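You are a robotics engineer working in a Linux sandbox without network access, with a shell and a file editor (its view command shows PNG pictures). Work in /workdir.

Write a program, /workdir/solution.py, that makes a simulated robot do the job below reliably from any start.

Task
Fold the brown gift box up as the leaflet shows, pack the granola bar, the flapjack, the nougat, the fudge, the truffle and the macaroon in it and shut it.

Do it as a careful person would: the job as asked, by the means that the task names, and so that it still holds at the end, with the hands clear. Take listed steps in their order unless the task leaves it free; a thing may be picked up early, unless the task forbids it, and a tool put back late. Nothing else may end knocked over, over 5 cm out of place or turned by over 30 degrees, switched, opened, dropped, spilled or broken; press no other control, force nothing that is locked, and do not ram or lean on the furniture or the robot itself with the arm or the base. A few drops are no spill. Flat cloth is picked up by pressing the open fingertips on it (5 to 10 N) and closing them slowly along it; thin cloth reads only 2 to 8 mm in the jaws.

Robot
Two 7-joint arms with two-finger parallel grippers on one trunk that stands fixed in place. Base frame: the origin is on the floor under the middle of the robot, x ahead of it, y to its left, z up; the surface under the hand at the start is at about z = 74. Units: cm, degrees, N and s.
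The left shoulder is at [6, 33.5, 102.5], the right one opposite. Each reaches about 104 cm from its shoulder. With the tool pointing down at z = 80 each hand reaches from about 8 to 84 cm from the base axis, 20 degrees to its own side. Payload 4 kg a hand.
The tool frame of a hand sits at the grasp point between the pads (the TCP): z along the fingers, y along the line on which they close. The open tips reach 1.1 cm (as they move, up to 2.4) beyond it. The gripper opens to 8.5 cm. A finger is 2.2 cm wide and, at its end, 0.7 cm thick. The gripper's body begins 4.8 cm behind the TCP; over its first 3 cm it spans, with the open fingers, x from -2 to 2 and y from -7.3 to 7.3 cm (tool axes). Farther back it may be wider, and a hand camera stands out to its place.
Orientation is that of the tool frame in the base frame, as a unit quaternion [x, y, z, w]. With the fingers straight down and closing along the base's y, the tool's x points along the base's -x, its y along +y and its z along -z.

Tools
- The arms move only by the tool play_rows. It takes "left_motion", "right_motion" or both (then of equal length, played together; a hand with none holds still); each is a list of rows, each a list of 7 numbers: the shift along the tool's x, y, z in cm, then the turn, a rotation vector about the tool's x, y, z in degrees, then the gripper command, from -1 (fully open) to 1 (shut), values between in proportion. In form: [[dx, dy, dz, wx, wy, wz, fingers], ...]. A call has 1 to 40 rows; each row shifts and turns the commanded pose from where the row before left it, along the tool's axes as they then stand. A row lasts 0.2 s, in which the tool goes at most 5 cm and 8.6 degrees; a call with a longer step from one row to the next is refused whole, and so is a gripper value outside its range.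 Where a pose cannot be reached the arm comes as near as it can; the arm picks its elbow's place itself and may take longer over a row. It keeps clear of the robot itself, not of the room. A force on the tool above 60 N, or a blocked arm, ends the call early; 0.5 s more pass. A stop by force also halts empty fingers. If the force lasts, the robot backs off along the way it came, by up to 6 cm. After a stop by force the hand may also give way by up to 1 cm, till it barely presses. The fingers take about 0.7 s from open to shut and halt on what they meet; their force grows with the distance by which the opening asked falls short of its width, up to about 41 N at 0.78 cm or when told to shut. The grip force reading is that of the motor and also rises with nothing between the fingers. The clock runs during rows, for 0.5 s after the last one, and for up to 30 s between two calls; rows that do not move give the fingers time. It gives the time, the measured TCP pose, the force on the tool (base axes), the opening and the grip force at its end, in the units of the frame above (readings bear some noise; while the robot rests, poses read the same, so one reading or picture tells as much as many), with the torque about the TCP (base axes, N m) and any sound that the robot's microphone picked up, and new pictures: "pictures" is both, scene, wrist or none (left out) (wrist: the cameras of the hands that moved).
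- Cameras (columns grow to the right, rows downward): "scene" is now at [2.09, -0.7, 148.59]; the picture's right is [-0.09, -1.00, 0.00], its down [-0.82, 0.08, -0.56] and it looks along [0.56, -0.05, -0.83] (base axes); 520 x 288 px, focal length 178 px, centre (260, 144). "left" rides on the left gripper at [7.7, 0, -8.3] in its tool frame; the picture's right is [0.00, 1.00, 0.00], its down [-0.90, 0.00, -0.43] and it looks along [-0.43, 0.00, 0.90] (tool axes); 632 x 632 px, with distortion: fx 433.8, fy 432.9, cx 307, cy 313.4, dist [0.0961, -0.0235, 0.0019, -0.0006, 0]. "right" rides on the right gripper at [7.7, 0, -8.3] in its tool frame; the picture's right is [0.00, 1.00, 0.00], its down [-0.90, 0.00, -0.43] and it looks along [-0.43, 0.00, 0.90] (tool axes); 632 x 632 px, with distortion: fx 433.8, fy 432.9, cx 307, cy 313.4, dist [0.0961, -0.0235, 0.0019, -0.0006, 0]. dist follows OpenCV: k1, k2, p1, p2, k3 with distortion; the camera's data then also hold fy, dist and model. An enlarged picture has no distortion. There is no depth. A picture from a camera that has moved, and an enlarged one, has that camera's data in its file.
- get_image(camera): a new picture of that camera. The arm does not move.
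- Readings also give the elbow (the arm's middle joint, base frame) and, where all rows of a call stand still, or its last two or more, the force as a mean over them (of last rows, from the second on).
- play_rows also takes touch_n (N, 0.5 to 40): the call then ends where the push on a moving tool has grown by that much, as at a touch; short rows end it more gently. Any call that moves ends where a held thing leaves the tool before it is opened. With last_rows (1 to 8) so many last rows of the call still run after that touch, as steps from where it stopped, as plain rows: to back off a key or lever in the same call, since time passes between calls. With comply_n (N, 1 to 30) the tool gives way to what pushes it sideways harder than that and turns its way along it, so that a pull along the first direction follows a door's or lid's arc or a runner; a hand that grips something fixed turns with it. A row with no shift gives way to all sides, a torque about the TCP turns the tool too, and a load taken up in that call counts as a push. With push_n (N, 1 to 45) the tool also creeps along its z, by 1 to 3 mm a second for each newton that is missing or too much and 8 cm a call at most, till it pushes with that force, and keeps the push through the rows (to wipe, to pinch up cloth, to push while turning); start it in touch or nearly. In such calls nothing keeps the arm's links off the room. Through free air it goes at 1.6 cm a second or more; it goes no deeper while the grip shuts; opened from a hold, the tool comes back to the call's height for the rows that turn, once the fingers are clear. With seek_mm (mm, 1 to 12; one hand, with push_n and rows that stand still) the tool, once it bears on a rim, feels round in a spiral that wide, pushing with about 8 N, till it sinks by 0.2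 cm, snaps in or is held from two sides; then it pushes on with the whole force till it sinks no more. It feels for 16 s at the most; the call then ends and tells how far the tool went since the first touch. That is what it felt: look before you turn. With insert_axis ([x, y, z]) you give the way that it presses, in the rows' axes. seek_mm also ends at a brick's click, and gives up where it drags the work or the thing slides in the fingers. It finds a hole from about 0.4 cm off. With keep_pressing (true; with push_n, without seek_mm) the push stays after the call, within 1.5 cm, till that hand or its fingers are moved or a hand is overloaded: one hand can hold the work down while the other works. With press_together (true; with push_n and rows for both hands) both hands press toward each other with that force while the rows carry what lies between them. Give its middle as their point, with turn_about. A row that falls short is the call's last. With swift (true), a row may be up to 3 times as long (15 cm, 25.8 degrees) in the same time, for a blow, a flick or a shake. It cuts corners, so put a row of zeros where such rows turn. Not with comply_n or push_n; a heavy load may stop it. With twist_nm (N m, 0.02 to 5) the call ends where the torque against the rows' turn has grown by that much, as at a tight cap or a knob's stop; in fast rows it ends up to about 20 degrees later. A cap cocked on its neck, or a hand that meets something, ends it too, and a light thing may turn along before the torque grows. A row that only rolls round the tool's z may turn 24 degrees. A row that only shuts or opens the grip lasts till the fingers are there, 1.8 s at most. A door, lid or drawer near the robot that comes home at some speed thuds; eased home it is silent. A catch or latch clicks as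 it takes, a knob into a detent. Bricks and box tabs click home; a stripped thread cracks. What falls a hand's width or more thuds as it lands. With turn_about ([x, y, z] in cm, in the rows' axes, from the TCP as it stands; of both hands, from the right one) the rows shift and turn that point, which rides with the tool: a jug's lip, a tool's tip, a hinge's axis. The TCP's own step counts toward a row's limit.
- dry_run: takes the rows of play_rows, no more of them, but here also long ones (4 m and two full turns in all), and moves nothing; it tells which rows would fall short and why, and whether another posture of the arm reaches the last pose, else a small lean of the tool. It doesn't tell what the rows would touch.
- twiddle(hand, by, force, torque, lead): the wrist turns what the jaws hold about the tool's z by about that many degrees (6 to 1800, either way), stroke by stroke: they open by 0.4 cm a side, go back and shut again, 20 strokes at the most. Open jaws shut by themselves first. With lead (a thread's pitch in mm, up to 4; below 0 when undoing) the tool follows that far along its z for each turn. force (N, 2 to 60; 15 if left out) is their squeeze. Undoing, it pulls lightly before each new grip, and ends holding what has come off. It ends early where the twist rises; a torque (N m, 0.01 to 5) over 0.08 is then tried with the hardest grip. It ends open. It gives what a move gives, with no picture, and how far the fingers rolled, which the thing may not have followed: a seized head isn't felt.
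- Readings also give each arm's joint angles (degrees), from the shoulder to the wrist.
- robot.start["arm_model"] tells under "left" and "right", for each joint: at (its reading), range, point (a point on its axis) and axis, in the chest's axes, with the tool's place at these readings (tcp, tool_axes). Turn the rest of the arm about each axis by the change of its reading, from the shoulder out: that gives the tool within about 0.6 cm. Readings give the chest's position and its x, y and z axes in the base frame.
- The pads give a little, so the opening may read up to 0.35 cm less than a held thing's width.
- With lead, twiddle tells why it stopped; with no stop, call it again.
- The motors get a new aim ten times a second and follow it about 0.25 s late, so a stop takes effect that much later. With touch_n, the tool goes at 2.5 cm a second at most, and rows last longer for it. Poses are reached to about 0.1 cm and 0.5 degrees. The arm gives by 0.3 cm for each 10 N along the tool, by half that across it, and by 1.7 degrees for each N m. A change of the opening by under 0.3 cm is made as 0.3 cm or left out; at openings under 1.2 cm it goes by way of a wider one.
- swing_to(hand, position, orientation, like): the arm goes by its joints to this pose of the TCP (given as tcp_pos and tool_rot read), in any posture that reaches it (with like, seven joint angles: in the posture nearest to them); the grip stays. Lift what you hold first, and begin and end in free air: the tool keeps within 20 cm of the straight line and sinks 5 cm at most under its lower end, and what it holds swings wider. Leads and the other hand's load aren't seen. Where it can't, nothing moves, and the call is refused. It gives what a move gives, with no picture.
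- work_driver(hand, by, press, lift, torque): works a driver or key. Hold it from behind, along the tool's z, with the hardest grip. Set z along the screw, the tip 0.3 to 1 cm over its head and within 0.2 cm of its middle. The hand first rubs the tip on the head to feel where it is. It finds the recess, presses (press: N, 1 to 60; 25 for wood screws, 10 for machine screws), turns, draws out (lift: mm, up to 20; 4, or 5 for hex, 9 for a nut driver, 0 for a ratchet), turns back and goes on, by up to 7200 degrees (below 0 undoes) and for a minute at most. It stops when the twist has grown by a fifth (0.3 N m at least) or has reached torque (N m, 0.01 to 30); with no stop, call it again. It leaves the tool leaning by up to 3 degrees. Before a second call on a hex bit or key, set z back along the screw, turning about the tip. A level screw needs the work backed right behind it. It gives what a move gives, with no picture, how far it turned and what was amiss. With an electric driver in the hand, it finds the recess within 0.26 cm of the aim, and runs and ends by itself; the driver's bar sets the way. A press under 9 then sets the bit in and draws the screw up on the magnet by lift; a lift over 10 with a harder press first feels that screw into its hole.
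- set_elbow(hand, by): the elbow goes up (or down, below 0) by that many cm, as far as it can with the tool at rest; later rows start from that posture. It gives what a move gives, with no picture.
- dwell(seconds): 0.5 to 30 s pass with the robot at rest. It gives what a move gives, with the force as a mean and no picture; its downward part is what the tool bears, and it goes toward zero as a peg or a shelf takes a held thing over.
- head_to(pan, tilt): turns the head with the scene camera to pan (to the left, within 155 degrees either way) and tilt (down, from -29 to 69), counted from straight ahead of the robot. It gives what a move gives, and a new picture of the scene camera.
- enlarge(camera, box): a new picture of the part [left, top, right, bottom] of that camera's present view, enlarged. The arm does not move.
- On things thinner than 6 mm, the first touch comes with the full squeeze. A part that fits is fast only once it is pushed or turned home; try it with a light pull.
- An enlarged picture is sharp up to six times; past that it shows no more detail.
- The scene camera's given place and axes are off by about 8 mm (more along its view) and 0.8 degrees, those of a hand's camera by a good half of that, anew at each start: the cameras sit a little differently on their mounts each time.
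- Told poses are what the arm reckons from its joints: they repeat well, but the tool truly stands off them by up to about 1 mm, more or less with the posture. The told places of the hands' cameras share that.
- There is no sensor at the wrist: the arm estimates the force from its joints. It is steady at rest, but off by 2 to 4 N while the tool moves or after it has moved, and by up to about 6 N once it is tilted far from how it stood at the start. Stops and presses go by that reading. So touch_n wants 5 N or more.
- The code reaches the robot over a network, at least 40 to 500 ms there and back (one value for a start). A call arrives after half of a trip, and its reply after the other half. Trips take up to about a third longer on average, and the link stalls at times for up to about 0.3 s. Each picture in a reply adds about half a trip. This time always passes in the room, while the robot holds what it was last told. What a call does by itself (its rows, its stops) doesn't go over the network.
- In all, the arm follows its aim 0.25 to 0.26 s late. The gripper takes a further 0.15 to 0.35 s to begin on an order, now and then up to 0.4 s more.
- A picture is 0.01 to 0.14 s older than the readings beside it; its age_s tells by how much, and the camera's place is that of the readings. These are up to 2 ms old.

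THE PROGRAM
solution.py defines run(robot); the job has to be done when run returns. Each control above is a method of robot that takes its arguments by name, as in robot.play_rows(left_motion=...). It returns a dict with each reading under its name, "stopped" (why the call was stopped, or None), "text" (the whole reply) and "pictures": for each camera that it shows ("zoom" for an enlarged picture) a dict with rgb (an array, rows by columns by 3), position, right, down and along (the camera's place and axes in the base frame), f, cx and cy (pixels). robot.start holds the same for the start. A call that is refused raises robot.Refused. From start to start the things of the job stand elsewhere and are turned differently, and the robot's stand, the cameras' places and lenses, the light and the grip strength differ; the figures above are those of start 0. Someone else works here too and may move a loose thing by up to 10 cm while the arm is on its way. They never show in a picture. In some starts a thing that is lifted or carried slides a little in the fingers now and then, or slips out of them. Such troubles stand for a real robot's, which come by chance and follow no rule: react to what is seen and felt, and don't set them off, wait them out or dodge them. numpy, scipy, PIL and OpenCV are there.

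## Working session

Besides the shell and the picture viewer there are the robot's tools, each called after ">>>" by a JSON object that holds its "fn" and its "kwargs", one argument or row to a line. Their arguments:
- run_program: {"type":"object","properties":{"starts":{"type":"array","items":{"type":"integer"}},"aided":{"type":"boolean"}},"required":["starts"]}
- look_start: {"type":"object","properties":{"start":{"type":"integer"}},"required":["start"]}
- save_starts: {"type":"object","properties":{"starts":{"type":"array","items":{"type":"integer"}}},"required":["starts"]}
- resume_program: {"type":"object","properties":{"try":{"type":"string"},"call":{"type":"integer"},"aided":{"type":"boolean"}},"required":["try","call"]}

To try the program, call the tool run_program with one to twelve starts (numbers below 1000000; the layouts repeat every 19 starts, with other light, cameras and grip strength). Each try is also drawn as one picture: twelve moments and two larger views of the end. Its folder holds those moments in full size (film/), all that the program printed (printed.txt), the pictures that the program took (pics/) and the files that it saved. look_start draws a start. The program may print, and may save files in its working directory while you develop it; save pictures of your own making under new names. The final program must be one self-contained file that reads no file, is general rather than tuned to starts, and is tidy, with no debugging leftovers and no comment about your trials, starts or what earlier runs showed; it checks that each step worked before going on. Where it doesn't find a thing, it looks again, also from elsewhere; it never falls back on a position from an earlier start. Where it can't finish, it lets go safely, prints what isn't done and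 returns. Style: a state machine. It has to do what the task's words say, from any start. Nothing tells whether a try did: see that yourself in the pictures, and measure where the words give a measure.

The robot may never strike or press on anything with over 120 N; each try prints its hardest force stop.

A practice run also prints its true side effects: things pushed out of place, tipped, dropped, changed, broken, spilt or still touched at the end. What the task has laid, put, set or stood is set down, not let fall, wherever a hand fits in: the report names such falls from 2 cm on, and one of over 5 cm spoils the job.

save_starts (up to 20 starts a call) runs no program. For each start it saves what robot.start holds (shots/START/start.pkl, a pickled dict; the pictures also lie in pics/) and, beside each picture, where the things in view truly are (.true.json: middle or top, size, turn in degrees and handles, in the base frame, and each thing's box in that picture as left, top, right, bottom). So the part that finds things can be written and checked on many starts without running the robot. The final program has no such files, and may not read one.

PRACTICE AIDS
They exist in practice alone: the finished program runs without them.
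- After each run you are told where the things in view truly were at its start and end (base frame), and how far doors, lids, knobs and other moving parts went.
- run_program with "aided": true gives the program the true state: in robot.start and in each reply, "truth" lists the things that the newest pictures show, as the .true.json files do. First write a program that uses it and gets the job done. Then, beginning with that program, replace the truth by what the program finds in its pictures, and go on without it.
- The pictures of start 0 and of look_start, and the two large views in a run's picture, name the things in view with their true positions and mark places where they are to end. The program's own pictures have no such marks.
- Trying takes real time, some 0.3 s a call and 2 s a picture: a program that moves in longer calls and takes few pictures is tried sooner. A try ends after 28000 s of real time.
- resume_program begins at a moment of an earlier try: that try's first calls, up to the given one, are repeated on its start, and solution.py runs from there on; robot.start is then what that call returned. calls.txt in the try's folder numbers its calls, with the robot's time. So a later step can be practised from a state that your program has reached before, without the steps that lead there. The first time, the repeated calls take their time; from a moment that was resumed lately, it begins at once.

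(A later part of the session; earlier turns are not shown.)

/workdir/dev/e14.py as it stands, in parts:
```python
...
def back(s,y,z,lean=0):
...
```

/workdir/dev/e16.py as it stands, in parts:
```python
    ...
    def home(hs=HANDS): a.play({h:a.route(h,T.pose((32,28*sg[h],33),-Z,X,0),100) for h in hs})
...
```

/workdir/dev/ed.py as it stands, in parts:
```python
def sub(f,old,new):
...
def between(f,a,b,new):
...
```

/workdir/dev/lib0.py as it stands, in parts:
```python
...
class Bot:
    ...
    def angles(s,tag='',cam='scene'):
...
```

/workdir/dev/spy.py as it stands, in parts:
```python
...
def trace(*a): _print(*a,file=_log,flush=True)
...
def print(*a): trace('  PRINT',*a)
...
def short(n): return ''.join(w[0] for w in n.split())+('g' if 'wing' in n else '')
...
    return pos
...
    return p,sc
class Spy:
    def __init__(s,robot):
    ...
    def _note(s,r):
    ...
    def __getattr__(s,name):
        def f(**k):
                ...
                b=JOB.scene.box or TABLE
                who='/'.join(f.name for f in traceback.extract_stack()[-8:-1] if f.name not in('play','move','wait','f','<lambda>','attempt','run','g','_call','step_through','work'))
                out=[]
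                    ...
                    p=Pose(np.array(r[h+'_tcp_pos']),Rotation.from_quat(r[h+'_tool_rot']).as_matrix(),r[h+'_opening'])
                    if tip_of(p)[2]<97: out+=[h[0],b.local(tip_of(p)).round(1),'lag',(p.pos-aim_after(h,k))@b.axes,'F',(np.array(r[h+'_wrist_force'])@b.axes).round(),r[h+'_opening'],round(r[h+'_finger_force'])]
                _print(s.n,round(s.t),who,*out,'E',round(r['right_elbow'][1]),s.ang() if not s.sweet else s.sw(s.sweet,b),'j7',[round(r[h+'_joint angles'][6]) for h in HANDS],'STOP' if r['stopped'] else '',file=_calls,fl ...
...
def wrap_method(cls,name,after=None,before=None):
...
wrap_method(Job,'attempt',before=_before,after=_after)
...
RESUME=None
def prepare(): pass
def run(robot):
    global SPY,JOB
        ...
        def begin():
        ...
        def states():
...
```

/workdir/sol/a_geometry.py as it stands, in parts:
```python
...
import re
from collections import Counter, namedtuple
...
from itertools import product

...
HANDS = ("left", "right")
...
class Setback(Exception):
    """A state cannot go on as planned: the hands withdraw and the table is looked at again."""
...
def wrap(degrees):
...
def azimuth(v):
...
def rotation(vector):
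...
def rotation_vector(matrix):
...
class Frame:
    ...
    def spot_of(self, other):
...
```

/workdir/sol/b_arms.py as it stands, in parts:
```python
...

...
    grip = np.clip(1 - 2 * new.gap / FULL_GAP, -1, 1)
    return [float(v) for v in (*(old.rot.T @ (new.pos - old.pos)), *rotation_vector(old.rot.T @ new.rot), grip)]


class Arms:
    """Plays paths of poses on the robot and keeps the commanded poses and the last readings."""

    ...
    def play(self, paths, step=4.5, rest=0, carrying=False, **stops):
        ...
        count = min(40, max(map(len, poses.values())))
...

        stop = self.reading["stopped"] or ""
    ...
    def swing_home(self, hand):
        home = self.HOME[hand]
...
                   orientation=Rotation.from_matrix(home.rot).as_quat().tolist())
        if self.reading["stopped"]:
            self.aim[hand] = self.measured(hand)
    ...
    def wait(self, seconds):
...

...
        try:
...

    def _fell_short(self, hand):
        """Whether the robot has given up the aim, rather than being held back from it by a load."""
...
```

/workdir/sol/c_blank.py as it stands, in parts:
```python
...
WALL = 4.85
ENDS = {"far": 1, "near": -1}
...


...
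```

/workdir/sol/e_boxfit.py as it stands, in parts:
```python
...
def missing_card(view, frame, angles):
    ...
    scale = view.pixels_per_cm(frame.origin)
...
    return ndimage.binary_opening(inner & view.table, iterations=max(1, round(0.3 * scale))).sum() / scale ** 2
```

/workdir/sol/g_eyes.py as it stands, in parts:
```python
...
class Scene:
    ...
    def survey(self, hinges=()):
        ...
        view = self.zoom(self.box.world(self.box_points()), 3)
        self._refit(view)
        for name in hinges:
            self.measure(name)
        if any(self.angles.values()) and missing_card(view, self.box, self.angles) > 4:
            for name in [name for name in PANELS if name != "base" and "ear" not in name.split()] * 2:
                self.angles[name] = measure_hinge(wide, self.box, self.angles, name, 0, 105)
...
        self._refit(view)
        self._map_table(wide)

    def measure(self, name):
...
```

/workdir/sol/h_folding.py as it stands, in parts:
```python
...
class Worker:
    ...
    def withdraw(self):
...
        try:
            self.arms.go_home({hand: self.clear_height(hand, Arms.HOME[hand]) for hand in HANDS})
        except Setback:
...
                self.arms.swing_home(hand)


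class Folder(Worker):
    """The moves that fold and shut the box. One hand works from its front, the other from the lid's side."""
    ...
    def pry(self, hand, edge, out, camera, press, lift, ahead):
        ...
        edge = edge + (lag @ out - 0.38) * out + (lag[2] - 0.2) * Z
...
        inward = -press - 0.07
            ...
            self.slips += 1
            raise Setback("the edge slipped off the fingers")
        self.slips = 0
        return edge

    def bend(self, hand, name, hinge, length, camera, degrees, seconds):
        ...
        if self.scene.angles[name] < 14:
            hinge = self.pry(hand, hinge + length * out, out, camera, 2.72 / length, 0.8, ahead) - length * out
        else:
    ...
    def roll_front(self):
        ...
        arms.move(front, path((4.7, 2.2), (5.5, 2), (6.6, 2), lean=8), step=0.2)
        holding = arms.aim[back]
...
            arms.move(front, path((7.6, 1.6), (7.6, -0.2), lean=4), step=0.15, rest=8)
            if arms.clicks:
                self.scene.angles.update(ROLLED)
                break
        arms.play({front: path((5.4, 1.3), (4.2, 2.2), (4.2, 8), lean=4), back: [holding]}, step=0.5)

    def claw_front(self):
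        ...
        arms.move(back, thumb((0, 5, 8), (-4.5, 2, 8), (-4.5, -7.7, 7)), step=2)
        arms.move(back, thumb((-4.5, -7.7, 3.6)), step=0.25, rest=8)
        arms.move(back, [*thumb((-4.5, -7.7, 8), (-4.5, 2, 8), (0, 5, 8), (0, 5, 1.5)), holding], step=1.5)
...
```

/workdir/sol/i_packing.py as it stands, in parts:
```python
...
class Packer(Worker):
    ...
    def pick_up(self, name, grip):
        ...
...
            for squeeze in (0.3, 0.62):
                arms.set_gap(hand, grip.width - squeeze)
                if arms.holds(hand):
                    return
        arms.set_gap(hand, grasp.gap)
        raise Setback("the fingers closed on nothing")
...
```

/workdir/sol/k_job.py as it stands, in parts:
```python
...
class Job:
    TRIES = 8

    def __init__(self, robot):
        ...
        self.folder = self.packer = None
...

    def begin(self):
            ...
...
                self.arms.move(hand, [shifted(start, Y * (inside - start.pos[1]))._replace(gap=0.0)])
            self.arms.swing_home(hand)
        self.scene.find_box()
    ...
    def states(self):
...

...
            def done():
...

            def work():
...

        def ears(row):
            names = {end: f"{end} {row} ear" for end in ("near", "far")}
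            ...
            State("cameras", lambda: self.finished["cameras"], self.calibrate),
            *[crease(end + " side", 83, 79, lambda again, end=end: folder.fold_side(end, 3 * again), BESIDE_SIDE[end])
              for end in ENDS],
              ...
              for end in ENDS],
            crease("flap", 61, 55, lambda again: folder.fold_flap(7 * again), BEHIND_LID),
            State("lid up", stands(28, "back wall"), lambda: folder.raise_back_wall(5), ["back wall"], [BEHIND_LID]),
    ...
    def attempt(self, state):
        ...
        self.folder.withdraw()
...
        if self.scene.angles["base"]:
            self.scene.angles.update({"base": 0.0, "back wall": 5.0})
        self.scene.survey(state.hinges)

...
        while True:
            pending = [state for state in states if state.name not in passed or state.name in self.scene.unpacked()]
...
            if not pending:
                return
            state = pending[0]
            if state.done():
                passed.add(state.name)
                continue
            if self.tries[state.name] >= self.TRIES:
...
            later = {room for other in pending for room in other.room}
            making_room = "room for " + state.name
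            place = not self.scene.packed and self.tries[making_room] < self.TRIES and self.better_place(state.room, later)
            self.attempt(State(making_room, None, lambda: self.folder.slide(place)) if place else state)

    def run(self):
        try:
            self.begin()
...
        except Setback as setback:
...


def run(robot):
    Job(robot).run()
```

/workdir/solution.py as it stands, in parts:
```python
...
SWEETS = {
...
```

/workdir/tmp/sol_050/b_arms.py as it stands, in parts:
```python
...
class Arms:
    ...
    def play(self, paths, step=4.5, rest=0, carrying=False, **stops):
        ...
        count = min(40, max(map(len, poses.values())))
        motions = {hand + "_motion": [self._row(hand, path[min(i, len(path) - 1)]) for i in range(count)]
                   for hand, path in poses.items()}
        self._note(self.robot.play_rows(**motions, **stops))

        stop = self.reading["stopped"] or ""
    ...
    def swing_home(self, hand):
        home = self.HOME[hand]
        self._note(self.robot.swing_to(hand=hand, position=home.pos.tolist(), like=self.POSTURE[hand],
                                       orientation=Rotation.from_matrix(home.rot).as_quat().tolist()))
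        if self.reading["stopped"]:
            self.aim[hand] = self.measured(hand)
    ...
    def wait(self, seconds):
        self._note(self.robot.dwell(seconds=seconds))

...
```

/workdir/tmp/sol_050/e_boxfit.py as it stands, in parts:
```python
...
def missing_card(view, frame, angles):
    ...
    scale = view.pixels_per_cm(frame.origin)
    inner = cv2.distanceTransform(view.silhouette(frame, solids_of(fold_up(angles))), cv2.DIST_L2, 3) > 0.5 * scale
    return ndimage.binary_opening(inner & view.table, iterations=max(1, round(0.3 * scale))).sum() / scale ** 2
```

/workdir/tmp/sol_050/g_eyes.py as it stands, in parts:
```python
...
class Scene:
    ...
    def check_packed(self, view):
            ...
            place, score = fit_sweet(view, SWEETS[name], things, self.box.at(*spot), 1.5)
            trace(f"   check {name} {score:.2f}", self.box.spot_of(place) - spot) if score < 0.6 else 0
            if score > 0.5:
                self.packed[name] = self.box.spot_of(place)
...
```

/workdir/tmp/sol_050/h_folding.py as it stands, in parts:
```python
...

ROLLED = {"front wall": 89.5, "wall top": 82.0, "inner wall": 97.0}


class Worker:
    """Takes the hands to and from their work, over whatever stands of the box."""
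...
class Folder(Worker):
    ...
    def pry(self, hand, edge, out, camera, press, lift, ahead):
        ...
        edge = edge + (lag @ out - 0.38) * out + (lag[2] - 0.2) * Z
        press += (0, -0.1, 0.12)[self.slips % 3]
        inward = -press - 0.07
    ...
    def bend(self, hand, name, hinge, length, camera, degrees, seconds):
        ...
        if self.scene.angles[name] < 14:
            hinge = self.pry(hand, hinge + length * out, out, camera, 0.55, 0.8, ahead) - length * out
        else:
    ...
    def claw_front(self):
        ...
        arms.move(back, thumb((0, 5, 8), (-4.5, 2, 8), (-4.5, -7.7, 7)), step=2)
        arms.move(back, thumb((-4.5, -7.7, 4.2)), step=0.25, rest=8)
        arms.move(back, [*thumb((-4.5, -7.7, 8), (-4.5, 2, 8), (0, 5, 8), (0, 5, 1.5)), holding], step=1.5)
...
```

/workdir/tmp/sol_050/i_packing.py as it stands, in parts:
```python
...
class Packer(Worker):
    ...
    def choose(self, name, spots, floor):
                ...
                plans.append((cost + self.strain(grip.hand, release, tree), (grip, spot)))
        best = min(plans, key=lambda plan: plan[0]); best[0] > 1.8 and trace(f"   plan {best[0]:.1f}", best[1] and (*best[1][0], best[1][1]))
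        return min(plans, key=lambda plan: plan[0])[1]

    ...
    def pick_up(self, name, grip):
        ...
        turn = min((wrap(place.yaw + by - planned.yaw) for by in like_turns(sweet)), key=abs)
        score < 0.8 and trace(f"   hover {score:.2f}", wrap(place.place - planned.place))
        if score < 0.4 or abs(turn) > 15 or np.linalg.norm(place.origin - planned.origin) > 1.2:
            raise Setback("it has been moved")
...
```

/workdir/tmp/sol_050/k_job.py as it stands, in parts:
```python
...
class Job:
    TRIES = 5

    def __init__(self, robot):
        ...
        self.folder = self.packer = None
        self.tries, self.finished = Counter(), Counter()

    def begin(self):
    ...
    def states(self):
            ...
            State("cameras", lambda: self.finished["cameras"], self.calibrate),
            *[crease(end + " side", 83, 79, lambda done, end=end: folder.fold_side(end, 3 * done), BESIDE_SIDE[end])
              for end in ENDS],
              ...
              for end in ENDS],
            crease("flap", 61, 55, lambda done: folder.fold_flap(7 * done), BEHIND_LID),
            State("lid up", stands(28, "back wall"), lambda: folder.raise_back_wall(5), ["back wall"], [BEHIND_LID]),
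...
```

View /workdir/tmp/a.png

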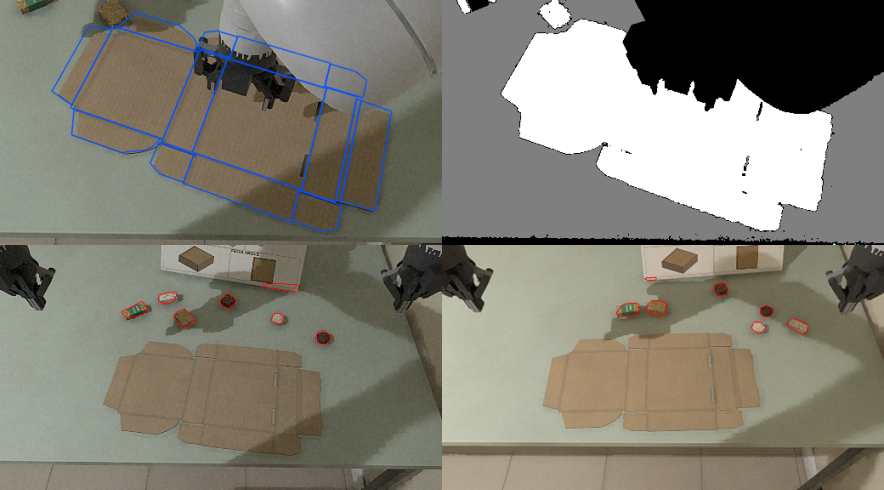

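```bash
cd /workdir && python3 - <<'E'
exec(open('dev/ed.py').read())
# arms: refusals become setbacks
sub('sol/a_geometry.py','from collections import Counter, namedtuple\n','from collections import Counter, namedtuple\nfrom contextlib import suppress\n')
sub('sol/b_arms.py','''        motions = {hand + "_motion": [self._row(hand, path[min(i, len(path) - 1)]) for i in range(count)]
                   for hand, path in poses.items()}
        self._note(self.robot.play_rows(**motions, **stops))
''','''        sent = {hand: [self.aim[hand], *(path + path[-1:] * count)[:count]] for hand, path in poses.items()}
        motions = {hand + "_motion": list(map(row_between, path, path[1:])) for hand, path in sent.items()}
        self._call(self.robot.play_rows, **motions, **stops)
        self.aim.update({hand: path[-1] for hand, path in sent.items()})
''')
sub('sol/b_arms.py','''class Arms:
''','''def row_between(old, new):
    grip = np.clip(1 - 2 * new.gap / FULL_GAP, -1, 1)
    return [float(v) for v in (*(old.rot.T @ (new.pos - old.pos)), *rotation_vector(old.rot.T @ new.rot), grip)]


class Arms:
''')
sub('sol/b_arms.py','''        self._note(self.robot.swing_to(hand=hand, position=home.pos.tolist(), like=self.POSTURE[hand],
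                                       orientation=Rotation.from_matrix(home.rot).as_quat().tolist()))
''','''        self._call(self.robot.swing_to, hand=hand, position=home.pos.tolist(), like=self.POSTURE[hand],
                   orientation=Rotation.from_matrix(home.rot).as_quat().tolist())
''')
between('sol/b_arms.py','        self._note(self.robot.dwell','    def _fell_short','''        self._call(self.robot.dwell, seconds=seconds)

    def _call(self, control, **arguments):
        try:
            self.reading = control(**arguments)
        except self.robot.Refused as refusal:
            raise Setback(f"the move was refused ({refusal})") from refusal
        self.clicks += sum(line.count("click") for line in self.reading["text"].splitlines() if line.startswith("heard"))

''')
# model
sub('sol/h_folding.py','''ROLLED = {"front wall": 89.5, "wall top": 82.0, "inner wall": 97.0}


''','')
sub('sol/c_blank.py','''ENDS = {"far": 1, "near": -1}
''','''ENDS = {"far": 1, "near": -1}
ROLLED = {"front wall": 89.5, "wall top": 81.0, "inner wall": 98.0}
''')
sub('sol/g_eyes.py','''        self._refit(view)
        self._map_table(wide)
''','''        if self.angles["front wall"] > 80:
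            self.angles.update(ROLLED)
        self._refit(view)
        self._map_table(wide)
''')
sub('sol/g_eyes.py','if any(self.angles.values()) and missing_card','if any(self.angles.values()) and missing_card')
sub('sol/e_boxfit.py','''    inner = cv2.distanceTransform(view.silhouette(frame, solids_of(fold_up(angles))), cv2.DIST_L2, 3) > 0.5 * scale
''','''    margin = 0.5 if view.camera.mount.any() else 1.5
    inner = cv2.distanceTransform(view.silhouette(frame, solids_of(fold_up(angles))), cv2.DIST_L2, 3) > margin * scale
''')
sub('sol/g_eyes.py','''            trace(f"   check {name} {score:.2f}", self.box.spot_of(place) - spot) if score < 0.6 else 0
''','')
# withdraw
sub('sol/h_folding.py','''        self.arms.go_home({hand: self.clear_height(hand, Arms.HOME[hand]) for hand in HANDS})
''','''        """Takes the hands home together, or one by one and higher up if they are stopped on the way."""
        try:
            self.arms.go_home({hand: self.clear_height(hand, Arms.HOME[hand]) for hand in HANDS})
        except Setback:
            for hand in sorted(HANDS, key=lambda hand: -height_of(self.arms.aim[hand])):
                with suppress(Setback):
                    self.arms.move(hand, [raised(self.arms.aim[hand], 28)])
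                self.arms.swing_home(hand)
''')
# pry
sub('sol/h_folding.py','press += (0, -0.1, 0.12)[self.slips % 3]','press += (0, 0.12, -0.1, 0.22)[self.slips % 4]')
sub('sol/h_folding.py','''            raise Setback("the edge slipped off the fingers")
''','''            raise Setback("the edge slipped off the fingers")
        self.slips = 0
''')
sub('sol/h_folding.py','out, camera, 0.55, 0.8, ahead)','out, camera, 2.72 / length, 0.8, ahead)')
# roll
between('sol/h_folding.py','''        holding = arms.aim[back]
        arms.play({front: path((7.7, 2)''','        arms.play({front: path((5.4, 1.3)','''        holding = arms.aim[back]
        bracing = shifted(holding, self.scene.box.axes @ Y * 0.8)
        # A finger that rises as it pushes frees tabs that have caught on the base.
        for y, z in ((7.7, 2), (8, 2.6), (8.3, 3)):
            arms.play({front: path((y, z), lean=8), back: [bracing]}, step=0.15, rest=4)
            arms.move(front, path((7.6, 1.6), (7.6, -0.2), lean=4), step=0.15, rest=8)
            if arms.clicks:
                self.scene.angles.update(ROLLED)
                break
''')
sub('sol/h_folding.py','thumb((-4.5, -7.7, 4.2))','thumb((-4.5, -7.7, 3.6))')
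# packing
sub('sol/i_packing.py','''        best = min(plans, key=lambda plan: plan[0]); best[0] > 1.8 and trace(f"   plan {best[0]:.1f}", best[1] and (*best[1][0], best[1][1]))
''','')
sub('sol/i_packing.py','''        score < 0.8 and trace(f"   hover {score:.2f}", wrap(place.place - planned.place))
''','')
sub('sol/i_packing.py','''        for squeeze in (0.3, 0.62):
            arms.set_gap(hand, grip.width - squeeze)
            if arms.holds(hand):
                return
''','''        with suppress(Setback):
            for squeeze in (0.3, 0.62):
                arms.set_gap(hand, grip.width - squeeze)
                if arms.holds(hand):
                    return
''')
# job
sub('sol/k_job.py','TRIES = 5','TRIES = 8')
sub('sol/k_job.py','''        self.tries, self.finished = Counter(), Counter()
''','''        self.tries, self.finished, self.refolds = Counter(), Counter(), Counter()
        self.undone = ["folding", "packing", "shutting"]
''')
sub('sol/k_job.py','''            self.arms.move(hand, [shifted(start, Y * (inside - start.pos[1]))._replace(gap=0.0)])
''','''            with suppress(Setback):
                self.arms.move(hand, [shifted(start, Y * (inside - start.pos[1]))._replace(gap=0.0)])
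''')
between('sol/k_job.py','        def crease(name','        def ears(row)','''        def crease(name, enough, least, fold, room):
            """A panel that springs back too far is folded again and farther, up to two times."""
            def done():
                return scene.angles[name] >= (enough if self.refolds[name] < 2 else least)

            def work():
                self.refolds[name] += scene.angles[name] > least - 15
                fold(min(self.refolds[name], 2))
            return State(name, done, work, [name], [room])

''')
s=open('sol/k_job.py').read()
s=s.replace('lambda done, end=end','lambda again, end=end').replace('3 * done','3 * again').replace('lambda done: folder.fold_flap(7 * done)','lambda again: folder.fold_flap(7 * again)')
open('sol/k_job.py','w').write(s)
sub('sol/k_job.py','''        if self.scene.angles["base"]:
''','''        # A tray that was tipped by holding its lid down drops back.
        if self.scene.angles["base"]:
''')
between('sol/k_job.py','    def run(self):','def run(robot)','''    def step_through(self, states):
        """Runs the first state that is not done, till all are or one has used up its tries."""
        passed = set()
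        while True:
            pending = [state for state in states if state.name not in passed or state.name in self.scene.unpacked()]
            self.undone = [state.name for state in pending]
            if not pending:
                return
            state = pending[0]
            if state.done():
                passed.add(state.name)
                continue
            if self.tries[state.name] >= self.TRIES:
                raise Setback(f"{state.name} does not succeed")
            later = {room for other in pending for room in other.room}
            making_room = "room for " + state.name
            place = not self.scene.packed and self.tries[making_room] < self.TRIES and self.better_place(state.room, later)
            self.attempt(State(making_room, None, lambda: self.folder.slide(place)) if place else state)

    def run(self):
        try:
            self.begin()
            self.step_through(self.states())
            print("The box is folded, packed and shut.")
        except Setback as setback:
            print(f"Stopping, since {setback}. Not done: {', '.join(self.undone)}.")


''')
# spy: log after the aims are updated
s=open('dev/spy.py').read()
s=s.replace("'lag',(p.pos-JOB.arms.aim[h].pos)@b.axes","'lag',(p.pos-aim_after(h,k))@b.axes").replace("'attempt','run','g'))","'attempt','run','g','_call','step_through','work'))").replace('extract_stack()[-7:-1]','extract_stack()[-8:-1]')
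s=s.replace("class Spy:","""def aim_after(h,k):
    pos,rot,_=JOB.arms.aim[h]
    for r in k.get(h+'_motion',()): pos=pos+rot@r[:3]; rot=rot@rotation(r[3:6])
    return pos
_fit=fit_sweet
def fit_sweet(view,sweet,things,guess,reach):
    p,sc=_fit(view,sweet,things,guess,reach); who=traceback.extract_stack()[-2].name
    if sc<dict(pick_up=.7,check_packed=.4,find_stray=9).get(who,-9): trace(f'   {who} {[n for n in SWEETS if SWEETS[n] is sweet][0]} {sc:.2f}',wrap(p.place-guess.place).round(1))
    return p,sc
class Spy:""")
s=s.replace("RESUME=None\n","""def _plan(self,name,grip,spot,floor):
    if abs(grip.lean)>25 or np.abs(np.subtract(spot,SWEETS[name].slot)[:2]).max()>.9: trace('   plan',name,grip.hand,grip.width,round(azimuth(grip.camera)),grip.lean,spot)
wrap_method(Packer,'transfer',before=_plan)
RESUME=None
""")
open('dev/spy.py','w').write(s)
E
grep -n "trace" sol/*.py; dev/mk final && python3 -m pyflakes solution.py 2>&1 | head; dev/mk
```

```text
python3.13: No module named pyflakes
```

>>> {"fn": "run_program", "kwargs": {
  "starts": [39,40,41,42,44,45,48,49,51,53,54,55],
  "aided": true
}}

```text
start 39: the program ran to its end; ended at 568 s after 308 calls; force stops 0; side effects: none; picture: runs/051_start39/film.png
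truly, at the start (base frame, cm): brown gift box middle [38.4, 9.8, 74.1], turned -11.0 degrees; granola bar middle [65.6, 0.0, 74.8], turned 79.0 degrees; brown gift box inside top [38.5, 10.0, 74.3], turned -11.0 degrees; flapjack middle [62.7, 6.9, 74.9], turned 118.0 degrees; nougat middle [51.4, -21.5, 75.0], turned 146.0 degrees; fudge middle [63.6, 13.9, 75.0], turned 74.0 degrees; truffle middle [66.8, -17.5, 75.1], turned 87.0 degrees; macaroon middle [57.3, -1.1, 75.1], turned 61.0 degrees; brown gift box right back ear middle [51.3, 18.0, 74.1], turned to 0.0 degrees (shut 90.0, open 0.0); brown gift box right lid wing middle [52.3, 28.4, 74.1], turned to 0.0 degrees (shut 90.0, open 0.0); brown gift box back wall middle [40.4, 20.2, 74.1], turned to -0.0 degrees (shut 90.0, open 0.0); brown gift box lid middle [42.3, 30.0, 74.1], turned to 0.0 degrees (shut 90.0, open 0.0); brown gift box right side middle [49.3, 7.7, 74.1], turned to 0.0 degrees (shut 90.0, open 0.0); brown gift box lid flap middle [44.2, 39.5, 74.1], turned to 0.0 degrees (shut 90.0, open 0.0); brown gift box left back ear middle [29.6, 22.2, 74.1], turned to 0.0 degrees (shut 90.0, open 0.0); brown gift box left lid wing middle [32.5, 32.2, 74.1], turned to 0.0 degrees (shut 90.0, open 0.0)
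truly, at the end (base frame, cm): brown gift box middle [39.7, 10.3, 74.1], turned 0.0 degrees; granola bar middle [65.6, 0.0, 74.8], turned 79.0 degrees; brown gift box inside top [39.7, 10.5, 74.3], turned 0.0 degrees; flapjack middle [62.7, 6.9, 74.9], turned 118.0 degrees; nougat middle [51.4, -21.5, 75.0], turned 146.0 degrees; fudge middle [63.6, 13.9, 75.0], turned 74.0 degrees; truffle middle [66.8, -17.5, 75.1], turned 87.0 degrees; macaroon middle [57.3, -1.1, 75.1], turned 61.0 degrees; brown gift box right lid wing middle [47.9, 30.9, 77.5], turned to 92.1 degrees (shut 90.0, open 0.0); brown gift box lid flap middle [39.8, 40.4, 76.8], turned to 1.3 degrees (shut 90.0, open 0.0); brown gift box lid middle [39.8, 30.9, 75.6], turned to -0.5 degrees (shut 90.0, open 0.0); brown gift box left lid wing middle [29.7, 31.2, 75.7], turned to 0.1 degrees (shut 90.0, open 0.0); brown gift box right back ear middle [45.7, 18.3, 76.6], turned to 86.9 degrees (shut 90.0, open 0.0); brown gift box back wall middle [39.7, 20.9, 74.5], turned to 7.1 degrees (shut 90.0, open 0.0); brown gift box left back ear middle [33.7, 18.2, 76.6], turned to 89.0 degrees (shut 90.0, open 0.0); brown gift box right side middle [48.4, 10.3, 76.6], turned to 88.7 degrees (shut 90.0, open 0.0)
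truly, parts that move: brown gift box right back ear turns from 90 (shut) to 0 (open) degrees: 0 at the start, -27.9 to 150.3 on the way, 86.9 at the end; brown gift box right lid wing turns from 90 (shut) to 0 (open) degrees: 0 at the start, 0 to 156.4 on the way, 92.1 at the end; brown gift box back wall turns from 90 (shut) to 0 (open) degrees: -0 at the start, -0 to 37.9 on the way, 7.1 at the end; brown gift box lid turns from 90 (shut) to 0 (open) degrees: 0 at the start, -0.9 to 0 on the way, -0.5 at the end; brown gift box right side turns from 90 (shut) to 0 (open) degrees: 0 at the start, 0 to 146.6 on the way, 88.7 at the end; brown gift box lid flap turns from 90 (shut) to 0 (open) degrees: 0 at the start, 0 to 1.8 on the way, 1.3 at the end; brown gift box left back ear turns from 90 (shut) to 0 (open) degrees: 0 at the start, -47.7 to 152.3 on the way, 89 at the end; brown gift box left lid wing turns from 90 (shut) to 0 (open) degrees: 0 at the start, 0 to 0.1 on the way, 0.1 at the end

start 40: the program ran to its end; ended at 641 s after 334 calls; force stops 0; side effects: none; picture: runs/051_start40/film.png
truly, at the start (base frame, cm): brown gift box middle [35.4, -0.5, 74.1], turned 10.0 degrees; granola bar middle [57.8, 30.8, 74.8], turned 80.0 degrees; brown gift box inside top [35.4, -0.3, 74.3], turned 10.0 degrees; flapjack middle [59.4, 8.2, 74.9], turned 75.0 degrees; nougat middle [67.3, 10.6, 75.0], turned -22.0 degrees; fudge middle [53.7, 15.1, 75.0], turned -148.0 degrees; truffle middle [60.4, -20.3, 75.1], turned 72.0 degrees; macaroon middle [62.7, -7.5, 75.1], turned 87.0 degrees; brown gift box right lid wing middle [41.7, 21.9, 74.1], turned to 0.0 degrees (shut 90.0, open 0.0); brown gift box right back ear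 middle [44.5, 11.8, 74.1], turned to 0.0 degrees (shut 90.0, open 0.0); brown gift box right front ear middle [48.2, -9.1, 74.1], turned to -0.0 degrees (shut 90.0, open 0.0); brown gift box wall top middle [37.8, -13.6, 74.1], turned to -0.0 degrees (shut 90.0, open 0.0); brown gift box inner wall middle [38.3, -16.3, 74.1], turned to 0.0 degrees (shut 90.0, open 0.0); brown gift box front wall middle [37.3, -10.9, 74.1], turned to -0.0 degrees (shut 90.0, open 0.0); brown gift box lid middle [31.8, 19.8, 74.1], turned to -0.0 degrees (shut 90.0, open 0.0); brown gift box right side middle [46.3, 1.4, 74.1], turned to 0.0 degrees (shut 90.0, open 0.0)
truly, at the end (base frame, cm): brown gift box middle [39.8, 1.9, 74.1], turned 2.0 degrees; granola bar middle [57.8, 30.8, 74.8], turned 80.0 degrees; brown gift box inside top [39.8, 2.0, 74.3], turned 2.0 degrees; flapjack middle [59.4, 8.2, 74.9], turned 75.0 degrees; nougat middle [67.3, 10.6, 75.0], turned -22.0 degrees; fudge middle [53.7, 15.1, 75.0], turned -148.0 degrees; truffle middle [60.4, -20.3, 75.1], turned 72.0 degrees; macaroon middle [62.7, -7.5, 75.1], turned 87.0 degrees; brown gift box lid flap middle [38.6, 31.7, 78.1], turned to 1.3 degrees (shut 90.0, open 0.0); brown gift box right lid wing middle [47.1, 22.6, 78.2], turned to 92.7 degrees (shut 90.0, open 0.0); brown gift box lid middle [39.0, 22.3, 76.4], turned to -0.4 degrees (shut 90.0, open 0.0); brown gift box left lid wing middle [29.0, 22.2, 76.4], turned to 0.1 degrees (shut 90.0, open 0.0); brown gift box wall top middle [40.1, -6.0, 79.0], turned to 79.7 degrees (shut 90.0, open 0.0); brown gift box front wall middle [40.1, -6.3, 76.6], turned to 89.5 degrees (shut 90.0, open 0.0); brown gift box inner wall middle [40.1, -5.6, 76.7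], turned to 99.3 degrees (shut 90.0, open 0.0); brown gift box right back ear middle [45.5, 10.0, 76.6], turned to 88.1 degrees (shut 90.0, open 0.0)
truly, parts that move: brown gift box right lid wing turns from 90 (shut) to 0 (open) degrees: 0 at the start, 0 to 157.5 on the way, 92.7 at the end; brown gift box right back ear turns from 90 (shut) to 0 (open) degrees: 0 at the start, -31.1 to 152.1 on the way, 88.1 at the end; brown gift box right front ear turns from 90 (shut) to 0 (open) degrees: -0 at the start, -31.2 to 151.5 on the way, 89.6 at the end; brown gift box wall top turns from 90 (shut) to 0 (open) degrees: -0 at the start, -0 to 80.3 on the way, 79.7 at the end; brown gift box inner wall turns from 90 (shut) to 0 (open) degrees: 0 at the start, 0 to 121.7 on the way, 99.3 at the end; brown gift box front wall turns from 90 (shut) to 0 (open) degrees: -0 at the start, -0 to 91.6 on the way, 89.5 at the end; brown gift box lid turns from 90 (shut) to 0 (open) degrees: -0 at the start, -2.8 to -0 on the way, -0.4 at the end; brown gift box right side turns from 90 (shut) to 0 (open) degrees: 0 at the start, 0 to 147.5 on the way, 89 at the end

start 41: the program ran to its end; ended at 830 s after 406 calls; force stops 0; side effects: none; picture: runs/051_start41/film.png
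truly, at the start (base frame, cm): brown gift box middle [40.7, 1.6, 74.1], turned 12.0 degrees; granola bar middle [67.7, 3.7, 74.8], turned -18.0 degrees; brown gift box inside top [40.6, 1.7, 74.3], turned 12.0 degrees; flapjack middle [60.5, -1.9, 74.9], turned 47.0 degrees; nougat middle [55.9, 21.2, 75.0], turned 107.0 degrees; fudge middle [59.7, 11.0, 75.0], turned -165.0 degrees; truffle middle [61.1, -9.6, 75.1], turned -59.0 degrees; macaroon middle [64.2, -16.8, 75.1], turned 28.0 degrees; brown gift box right lid wing middle [46.0, 24.2, 74.1], turned to 0.0 degrees (shut 90.0, open 0.0); brown gift box right back ear middle [49.2, 14.2, 74.1], turned to 0.0 degrees (shut 90.0, open 0.0); brown gift box lid middle [36.2, 21.7, 74.1], turned to 0.0 degrees (shut 90.0, open 0.0); brown gift box lid flap middle [34.2, 31.1, 74.1], turned to 0.0 degrees (shut 90.0, open 0.0); brown gift box back wall middle [38.4, 11.9, 74.1], turned to -0.0 degrees (shut 90.0, open 0.0); brown gift box inner wall middle [44.1, -14.1, 74.1], turned to 0.0 degrees (shut 90.0, open 0.0); brown gift box right side middle [51.5, 3.9, 74.1], turned to 0.0 degrees (shut 90.0, open 0.0); brown gift box wall top middle [43.5, -11.5, 74.1], turned to -0.0 degrees (shut 90.0, open 0.0)
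truly, at the end (base frame, cm): brown gift box middle [39.6, -6.9, 74.1], turned 0.0 degrees; granola bar middle [36.1, -7.0, 75.1], turned -90.0 degrees; brown gift box inside top [39.6, -6.7, 74.3], turned 0.0 degrees; flapjack middle [42.5, -2.7, 75.2], turned 1.0 degrees; nougat middle [43.4, -7.0, 75.3], turned 91.0 degrees; fudge middle [36.6, -2.4, 75.3], turned 91.0 degrees; brown gift box wall top middle [39.6, -14.7, 79.0], turned to 82.9 degrees (shut 90.0, open 0.0); brown gift box right front ear middle [45.4, -14.7, 76.6], turned to 89.6 degrees (shut 90.0, open 0.0); brown gift box front wall middle [39.6, -15.0, 76.6], turned to 89.4 degrees (shut 90.0, open 0.0); brown gift box inner wall middle [39.6, -14.3, 76.7], turned to 96.2 degrees (shut 90.0, open 0.0); brown gift box lid flap middle [39.6, -13.9, 76.8], turned to 87.2 degrees (shut 90.0, open 0.0); brown gift box lid middle [39.6, -6.2, 78.8], turned to 92.6 degrees (shut 90.0, open 0.0); brown gift box right lid wing middle [47.7, -6.5, 77.0], turned to 92.8 degrees (shut 90.0, open 0.0); brown gift box right side middle [48.3, -6.8, 76.6], turned to 89.3 degrees (shut 90.0, open 0.0); brown gift box left lid wing middle [31.4, -6.5, 77.0], turned to 92.1 degrees (shut 90.0, open 0.0); brown gift box left side middle [30.9, -6.9, 76.6], turned to 89.3 degrees (shut 90.0, open 0.0)
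truly, parts that move: brown gift box right lid wing turns from 90 (shut) to 0 (open) degrees: 0 at the start, 0 to 157.2 on the way, 92.8 at the end; brown gift box right back ear turns from 90 (shut) to 0 (open) degrees: 0 at the start, -27 to 148.2 on the way, 89.5 at the end; brown gift box lid turns from 90 (shut) to 0 (open) degrees: 0 at the start, -0.7 to 92.6 on the way, 92.6 at the end; brown gift box lid flap turns from 90 (shut) to 0 (open) degrees: 0 at the start, 0 to 115.7 on the way, 87.2 at the end; brown gift box back wall turns from 90 (shut) to 0 (open) degrees: -0 at the start, -0 to 90.5 on the way, 88.1 at the end; brown gift box inner wall turns from 90 (shut) to 0 (open) degrees: 0 at the start, 0 to 122.8 on the way, 96.2 at the end; brown gift box right side turns from 90 (shut) to 0 (open) degrees: 0 at the start, 0 to 145.9 on the way, 89.3 at the end; brown gift box wall top turns from 90 (shut) to 0 (open) degrees: -0 at the start, -0 to 83 on the way, 82.9 at the end

start 42: the program ran to its end; ended at 858 s after 470 calls; force stops 0; side effects: none; picture: runs/051_start42/film.png
truly, at the start (base frame, cm): brown gift box middle [47.1, -8.3, 74.1], turned 157.0 degrees; granola bar middle [58.8, 11.8, 74.8], turned -86.0 degrees; brown gift box inside top [47.1, -8.4, 74.3], turned 157.0 degrees; flapjack middle [73.7, 13.1, 74.9], turned -173.0 degrees; nougat middle [75.3, 19.7, 75.0], turned -87.0 degrees; fudge middle [77.3, -14.9, 75.0], turned 88.0 degrees; truffle middle [69.5, -22.2, 75.1], turned 122.0 degrees; macaroon middle [74.5, -6.3, 75.1], turned -172.0 degrees; brown gift box left back ear middle [53.2, -22.3, 74.1], turned to 0.0 degrees (shut 90.0, open 0.0); brown gift box left lid wing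 middle [48.2, -31.5, 74.1], turned to 0.0 degrees (shut 90.0, open 0.0); brown gift box back wall middle [43.0, -18.0, 74.1], turned to -0.0 degrees (shut 90.0, open 0.0); brown gift box lid middle [39.0, -27.3, 74.1], turned to -0.0 degrees (shut 90.0, open 0.0); brown gift box inner wall middle [53.4, 6.4, 74.1], turned to -0.0 degrees (shut 90.0, open 0.0); brown gift box right front ear middle [41.2, 5.9, 74.1], turned to -0.0 degrees (shut 90.0, open 0.0); brown gift box wall top middle [52.4, 4.0, 74.1], turned to -0.0 degrees (shut 90.0, open 0.0); brown gift box left side middle [57.3, -12.6, 74.1], turned to -0.0 degrees (shut 90.0, open 0.0)
truly, at the end (base frame, cm): brown gift box middle [47.8, 6.2, 74.1], turned 180.0 degrees; granola bar middle [44.2, 6.0, 75.1], turned -91.0 degrees; brown gift box inside top [47.8, 6.0, 74.3], turned 180.0 degrees; flapjack middle [50.5, 1.8, 75.2], turned 180.0 degrees; nougat middle [51.4, 6.2, 75.3], turned -91.0 degrees; fudge middle [44.9, 1.5, 75.3], turned 179.0 degrees; truffle middle [45.1, 9.9, 75.4], turned -149.0 degrees; macaroon middle [51.0, 10.0, 75.4], turned -142.0 degrees; brown gift box wall top middle [47.8, 14.0, 79.0], turned to 82.5 degrees (shut 90.0, open 0.0); brown gift box front wall middle [47.8, 14.3, 76.6], turned to 89.4 degrees (shut 90.0, open 0.0); brown gift box inner wall middle [47.8, 13.6, 76.7], turned to 96.6 degrees (shut 90.0, open 0.0); brown gift box lid flap middle [47.8, 13.2, 76.8], turned to 88.5 degrees (shut 90.0, open 0.0); brown gift box back wall middle [47.8, -2.0, 76.6], turned to 89.2 degrees (shut 90.0, open 0.0); brown gift box right back ear middle [41.8, -1.7, 76.6], turned to 89.5 degrees (shut 90.0, open 0.0); brown gift box left back ear middle [53.7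, -1.7, 76.6], turned to 89.5 degrees (shut 90.0, open 0.0); brown gift box lid middle [47.8, 5.6, 78.9], turned to 91.5 degrees (shut 90.0, open 0.0)
truly, parts that move: brown gift box left back ear turns from 90 (shut) to 0 (open) degrees: 0 at the start, -23.7 to 149.2 on the way, 89.5 at the end; brown gift box left lid wing turns from 90 (shut) to 0 (open) degrees: 0 at the start, 0 to 158.2 on the way, 93.3 at the end; brown gift box back wall turns from 90 (shut) to 0 (open) degrees: -0 at the start, -0 to 90.5 on the way, 89.2 at the end; brown gift box lid turns from 90 (shut) to 0 (open) degrees: -0 at the start, -2.5 to 91.5 on the way, 91.5 at the end; brown gift box inner wall turns from 90 (shut) to 0 (open) degrees: -0 at the start, -0 to 112 on the way, 96.6 at the end; brown gift box right front ear turns from 90 (shut) to 0 (open) degrees: -0 at the start, -39.8 to 153.2 on the way, 89.6 at the end; brown gift box wall top turns from 90 (shut) to 0 (open) degrees: -0 at the start, -0 to 82.6 on the way, 82.5 at the end; brown gift box left side turns from 90 (shut) to 0 (open) degrees: -0 at the start, -0 to 144.7 on the way, 89.2 at the end

start 44: the program ran to its end; ended at 950 s after 461 calls; force stops 0; side effects: none; picture: runs/051_start44/film.png
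truly, at the start (base frame, cm): brown gift box middle [47.1, -5.9, 74.1], turned 164.0 degrees; granola bar middle [68.5, -3.0, 74.8], turned -62.0 degrees; brown gift box inside top [47.0, -6.1, 74.3], turned 164.0 degrees; flapjack middle [62.6, 14.0, 74.9], turned 39.0 degrees; nougat middle [62.9, -19.8, 75.0], turned 129.0 degrees; fudge middle [71.3, -19.9, 75.0], turned -169.0 degrees; truffle middle [69.4, -33.7, 75.1], turned -162.0 degrees; macaroon middle [65.2, -27.1, 75.1], turned -9.0 degrees; brown gift box inner wall middle [51.4, 9.5, 74.1], turned to 0.0 degrees (shut 90.0, open 0.0); brown gift box wall top middle [50.6, 6.9, 74.1], turned to -0.0 degrees (shut 90.0, open 0.0); brown gift box front wall middle [49.9, 4.2, 74.1], turned to -0.0 degrees (shut 90.0, open 0.0); brown gift box right front ear middle [39.3, 7.4, 74.1], turned to -0.0 degrees (shut 90.0, open 0.0); brown gift box left front ear middle [60.6, 1.4, 74.1], turned to -0.0 degrees (shut 90.0, open 0.0); brown gift box left lid wing middle [51.1, -28.8, 74.1], turned to 0.0 degrees (shut 90.0, open 0.0); brown gift box lid middle [41.5, -25.8, 74.1], turned to 0.0 degrees (shut 90.0, open 0.0); brown gift box left back ear middle [54.9, -19.0, 74.1], turned to 0.0 degrees (shut 90.0, open 0.0)
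truly, at the end (base frame, cm): brown gift box middle [42.8, 5.9, 74.1], turned -179.0 degrees; granola bar middle [39.4, 5.8, 75.1], turned -90.0 degrees; brown gift box inside top [42.8, 5.7, 74.3], turned -179.0 degrees; flapjack middle [45.6, 1.6, 75.2], turned 0.0 degrees; nougat middle [46.5, 5.9, 75.3], turned 90.0 degrees; fudge middle [39.8, 1.3, 75.3], turned -90.0 degrees; truffle middle [40.0, 9.7, 75.4], turned -74.0 degrees; macaroon middle [45.8, 9.8, 75.4], turned 49.0 degrees; brown gift box wall top middle [42.7, 13.7, 79.0], turned to 83.3 degrees (shut 90.0, open 0.0); brown gift box front wall middle [42.7, 14.0, 76.6], turned to 89.4 degrees (shut 90.0, open 0.0); brown gift box inner wall middle [42.7, 13.3, 76.7], turned to 95.8 degrees (shut 90.0, open 0.0); brown gift box lid flap middle [42.7, 12.9, 76.9], turned to 88.7 degrees (shut 90.0, open 0.0); brown gift box back wall middle [42.9, -2.3, 76.6], turned to 89.0 degrees (shut 90.0, open 0.0); brown gift box left back ear middle [48.9, -1.9, 76.6], turned to 89.5 degrees (shut 90.0, open 0.0); brown gift box right back ear middle [36.9, -2.0, 76.6], turned to 89.5 degrees (shut 90.0, open 0.0); brown gift box lid middle [42.8, 5.3, 78.9], turned to 91.2 degrees (shut 90.0, open 0.0)
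truly, parts that move: brown gift box inner wall turns from 90 (shut) to 0 (open) degrees: 0 at the start, 0 to 111.8 on the way, 95.8 at the end; brown gift box wall top turns from 90 (shut) to 0 (open) degrees: -0 at the start, -0 to 83.4 on the way, 83.3 at the end; brown gift box front wall turns from 90 (shut) to 0 (open) degrees: -0 at the start, -0 to 92.6 on the way, 89.4 at the end; brown gift box right front ear turns from 90 (shut) to 0 (open) degrees: -0 at the start, -34.5 to 153.1 on the way, 89.6 at the end; brown gift box left front ear turns from 90 (shut) to 0 (open) degrees: -0 at the start, -27.9 to 149.3 on the way, 89.6 at the end; brown gift box left lid wing turns from 90 (shut) to 0 (open) degrees: 0 at the start, 0 to 158.8 on the way, 93.7 at the end; brown gift box lid turns from 90 (shut) to 0 (open) degrees: 0 at the start, -0.9 to 91.2 on the way, 91.2 at the end; brown gift box left back ear turns from 90 (shut) to 0 (open) degrees: 0 at the start, -27.9 to 148.2 on the way, 89.5 at the end

start 45: the program ran to its end; ended at 1127 s after 563 calls; force stops 0; side effects: none; picture: runs/051_start45/film.png
truly, at the start (base frame, cm): brown gift box middle [43.5, -13.4, 74.1], turned 21.0 degrees; granola bar middle [61.6, 13.8, 74.8], turned 173.0 degrees; brown gift box inside top [43.4, -13.2, 74.3], turned 21.0 degrees; flapjack middle [70.0, 8.1, 74.9], turned -94.0 degrees; nougat middle [67.0, -21.6, 75.0], turned -147.0 degrees; fudge middle [72.2, -28.0, 75.0], turned 168.0 degrees; truffle middle [67.6, -40.1, 75.1], turned -121.0 degrees; macaroon middle [60.4, -5.7, 75.1], turned 63.0 degrees; brown gift box right lid wing middle [45.2, 9.8, 74.1], turned to 0.0 degrees (shut 90.0, open 0.0); brown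 gift box right back ear middle [49.9, 0.4, 74.1], turned to 0.0 degrees (shut 90.0, open 0.0); brown gift box inner wall middle [49.3, -28.3, 74.1], turned to 0.0 degrees (shut 90.0, open 0.0); brown gift box wall top middle [48.3, -25.8, 74.1], turned to -0.0 degrees (shut 90.0, open 0.0); brown gift box lid middle [36.0, 5.8, 74.1], turned to -0.0 degrees (shut 90.0, open 0.0); brown gift box lid flap middle [32.5, 14.8, 74.1], turned to 0.0 degrees (shut 90.0, open 0.0); brown gift box front wall middle [47.3, -23.2, 74.1], turned to -0.0 degrees (shut 90.0, open 0.0); brown gift box back wall middle [39.6, -3.5, 74.1], turned to -0.0 degrees (shut 90.0, open 0.0)
truly, at the end (base frame, cm): brown gift box middle [42.4, -6.7, 74.1], turned 0.0 degrees; granola bar middle [38.9, -6.9, 75.1], turned -90.0 degrees; brown gift box inside top [42.4, -6.5, 74.3], turned 0.0 degrees; flapjack middle [45.4, -2.4, 75.2], turned -180.0 degrees; nougat middle [46.0, -6.7, 75.3], turned -89.0 degrees; brown gift box wall top middle [42.4, -14.5, 79.0], turned to 84.4 degrees (shut 90.0, open 0.0); brown gift box front wall middle [42.4, -14.9, 76.6], turned to 89.4 degrees (shut 90.0, open 0.0); brown gift box right front ear middle [48.1, -14.6, 76.6], turned to 89.6 degrees (shut 90.0, open 0.0); brown gift box inner wall middle [42.4, -14.2, 76.7], turned to 94.7 degrees (shut 90.0, open 0.0); brown gift box lid flap middle [42.4, -13.8, 76.8], turned to 88.5 degrees (shut 90.0, open 0.0); brown gift box lid middle [42.4, -6.1, 78.9], turned to 91.6 degrees (shut 90.0, open 0.0); brown gift box right side middle [51.1, -6.7, 76.6], turned to 89.2 degrees (shut 90.0, open 0.0); brown gift box left lid wing middle [34.3, -6.4, 77.0], turned to 92.2 degrees (shut 90.0, open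 0.0); brown gift box left side middle [33.7, -6.7, 76.6], turned to 89.2 degrees (shut 90.0, open 0.0); brown gift box right back ear middle [48.4, 1.1, 76.6], turned to 89.5 degrees (shut 90.0, open 0.0); brown gift box back wall middle [42.4, 1.5, 76.6], turned to 89.2 degrees (shut 90.0, open 0.0)
truly, parts that move: brown gift box right lid wing turns from 90 (shut) to 0 (open) degrees: 0 at the start, 0 to 157.6 on the way, 92.9 at the end; brown gift box right back ear turns from 90 (shut) to 0 (open) degrees: 0 at the start, -26.5 to 152.9 on the way, 89.5 at the end; brown gift box inner wall turns from 90 (shut) to 0 (open) degrees: 0 at the start, 0 to 117.5 on the way, 94.7 at the end; brown gift box wall top turns from 90 (shut) to 0 (open) degrees: -0 at the start, -0 to 84.5 on the way, 84.4 at the end; brown gift box lid turns from 90 (shut) to 0 (open) degrees: -0 at the start, -3.1 to 91.6 on the way, 91.6 at the end; brown gift box lid flap turns from 90 (shut) to 0 (open) degrees: 0 at the start, 0 to 116 on the way, 88.5 at the end; brown gift box front wall turns from 90 (shut) to 0 (open) degrees: -0 at the start, -0 to 91.9 on the way, 89.4 at the end; brown gift box back wall turns from 90 (shut) to 0 (open) degrees: -0 at the start, -0 to 90.5 on the way, 89.2 at the end

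start 48: the program ran to its end; ended at 849 s after 439 calls; force stops 0; side effects: none; picture: runs/051_start48/film.png
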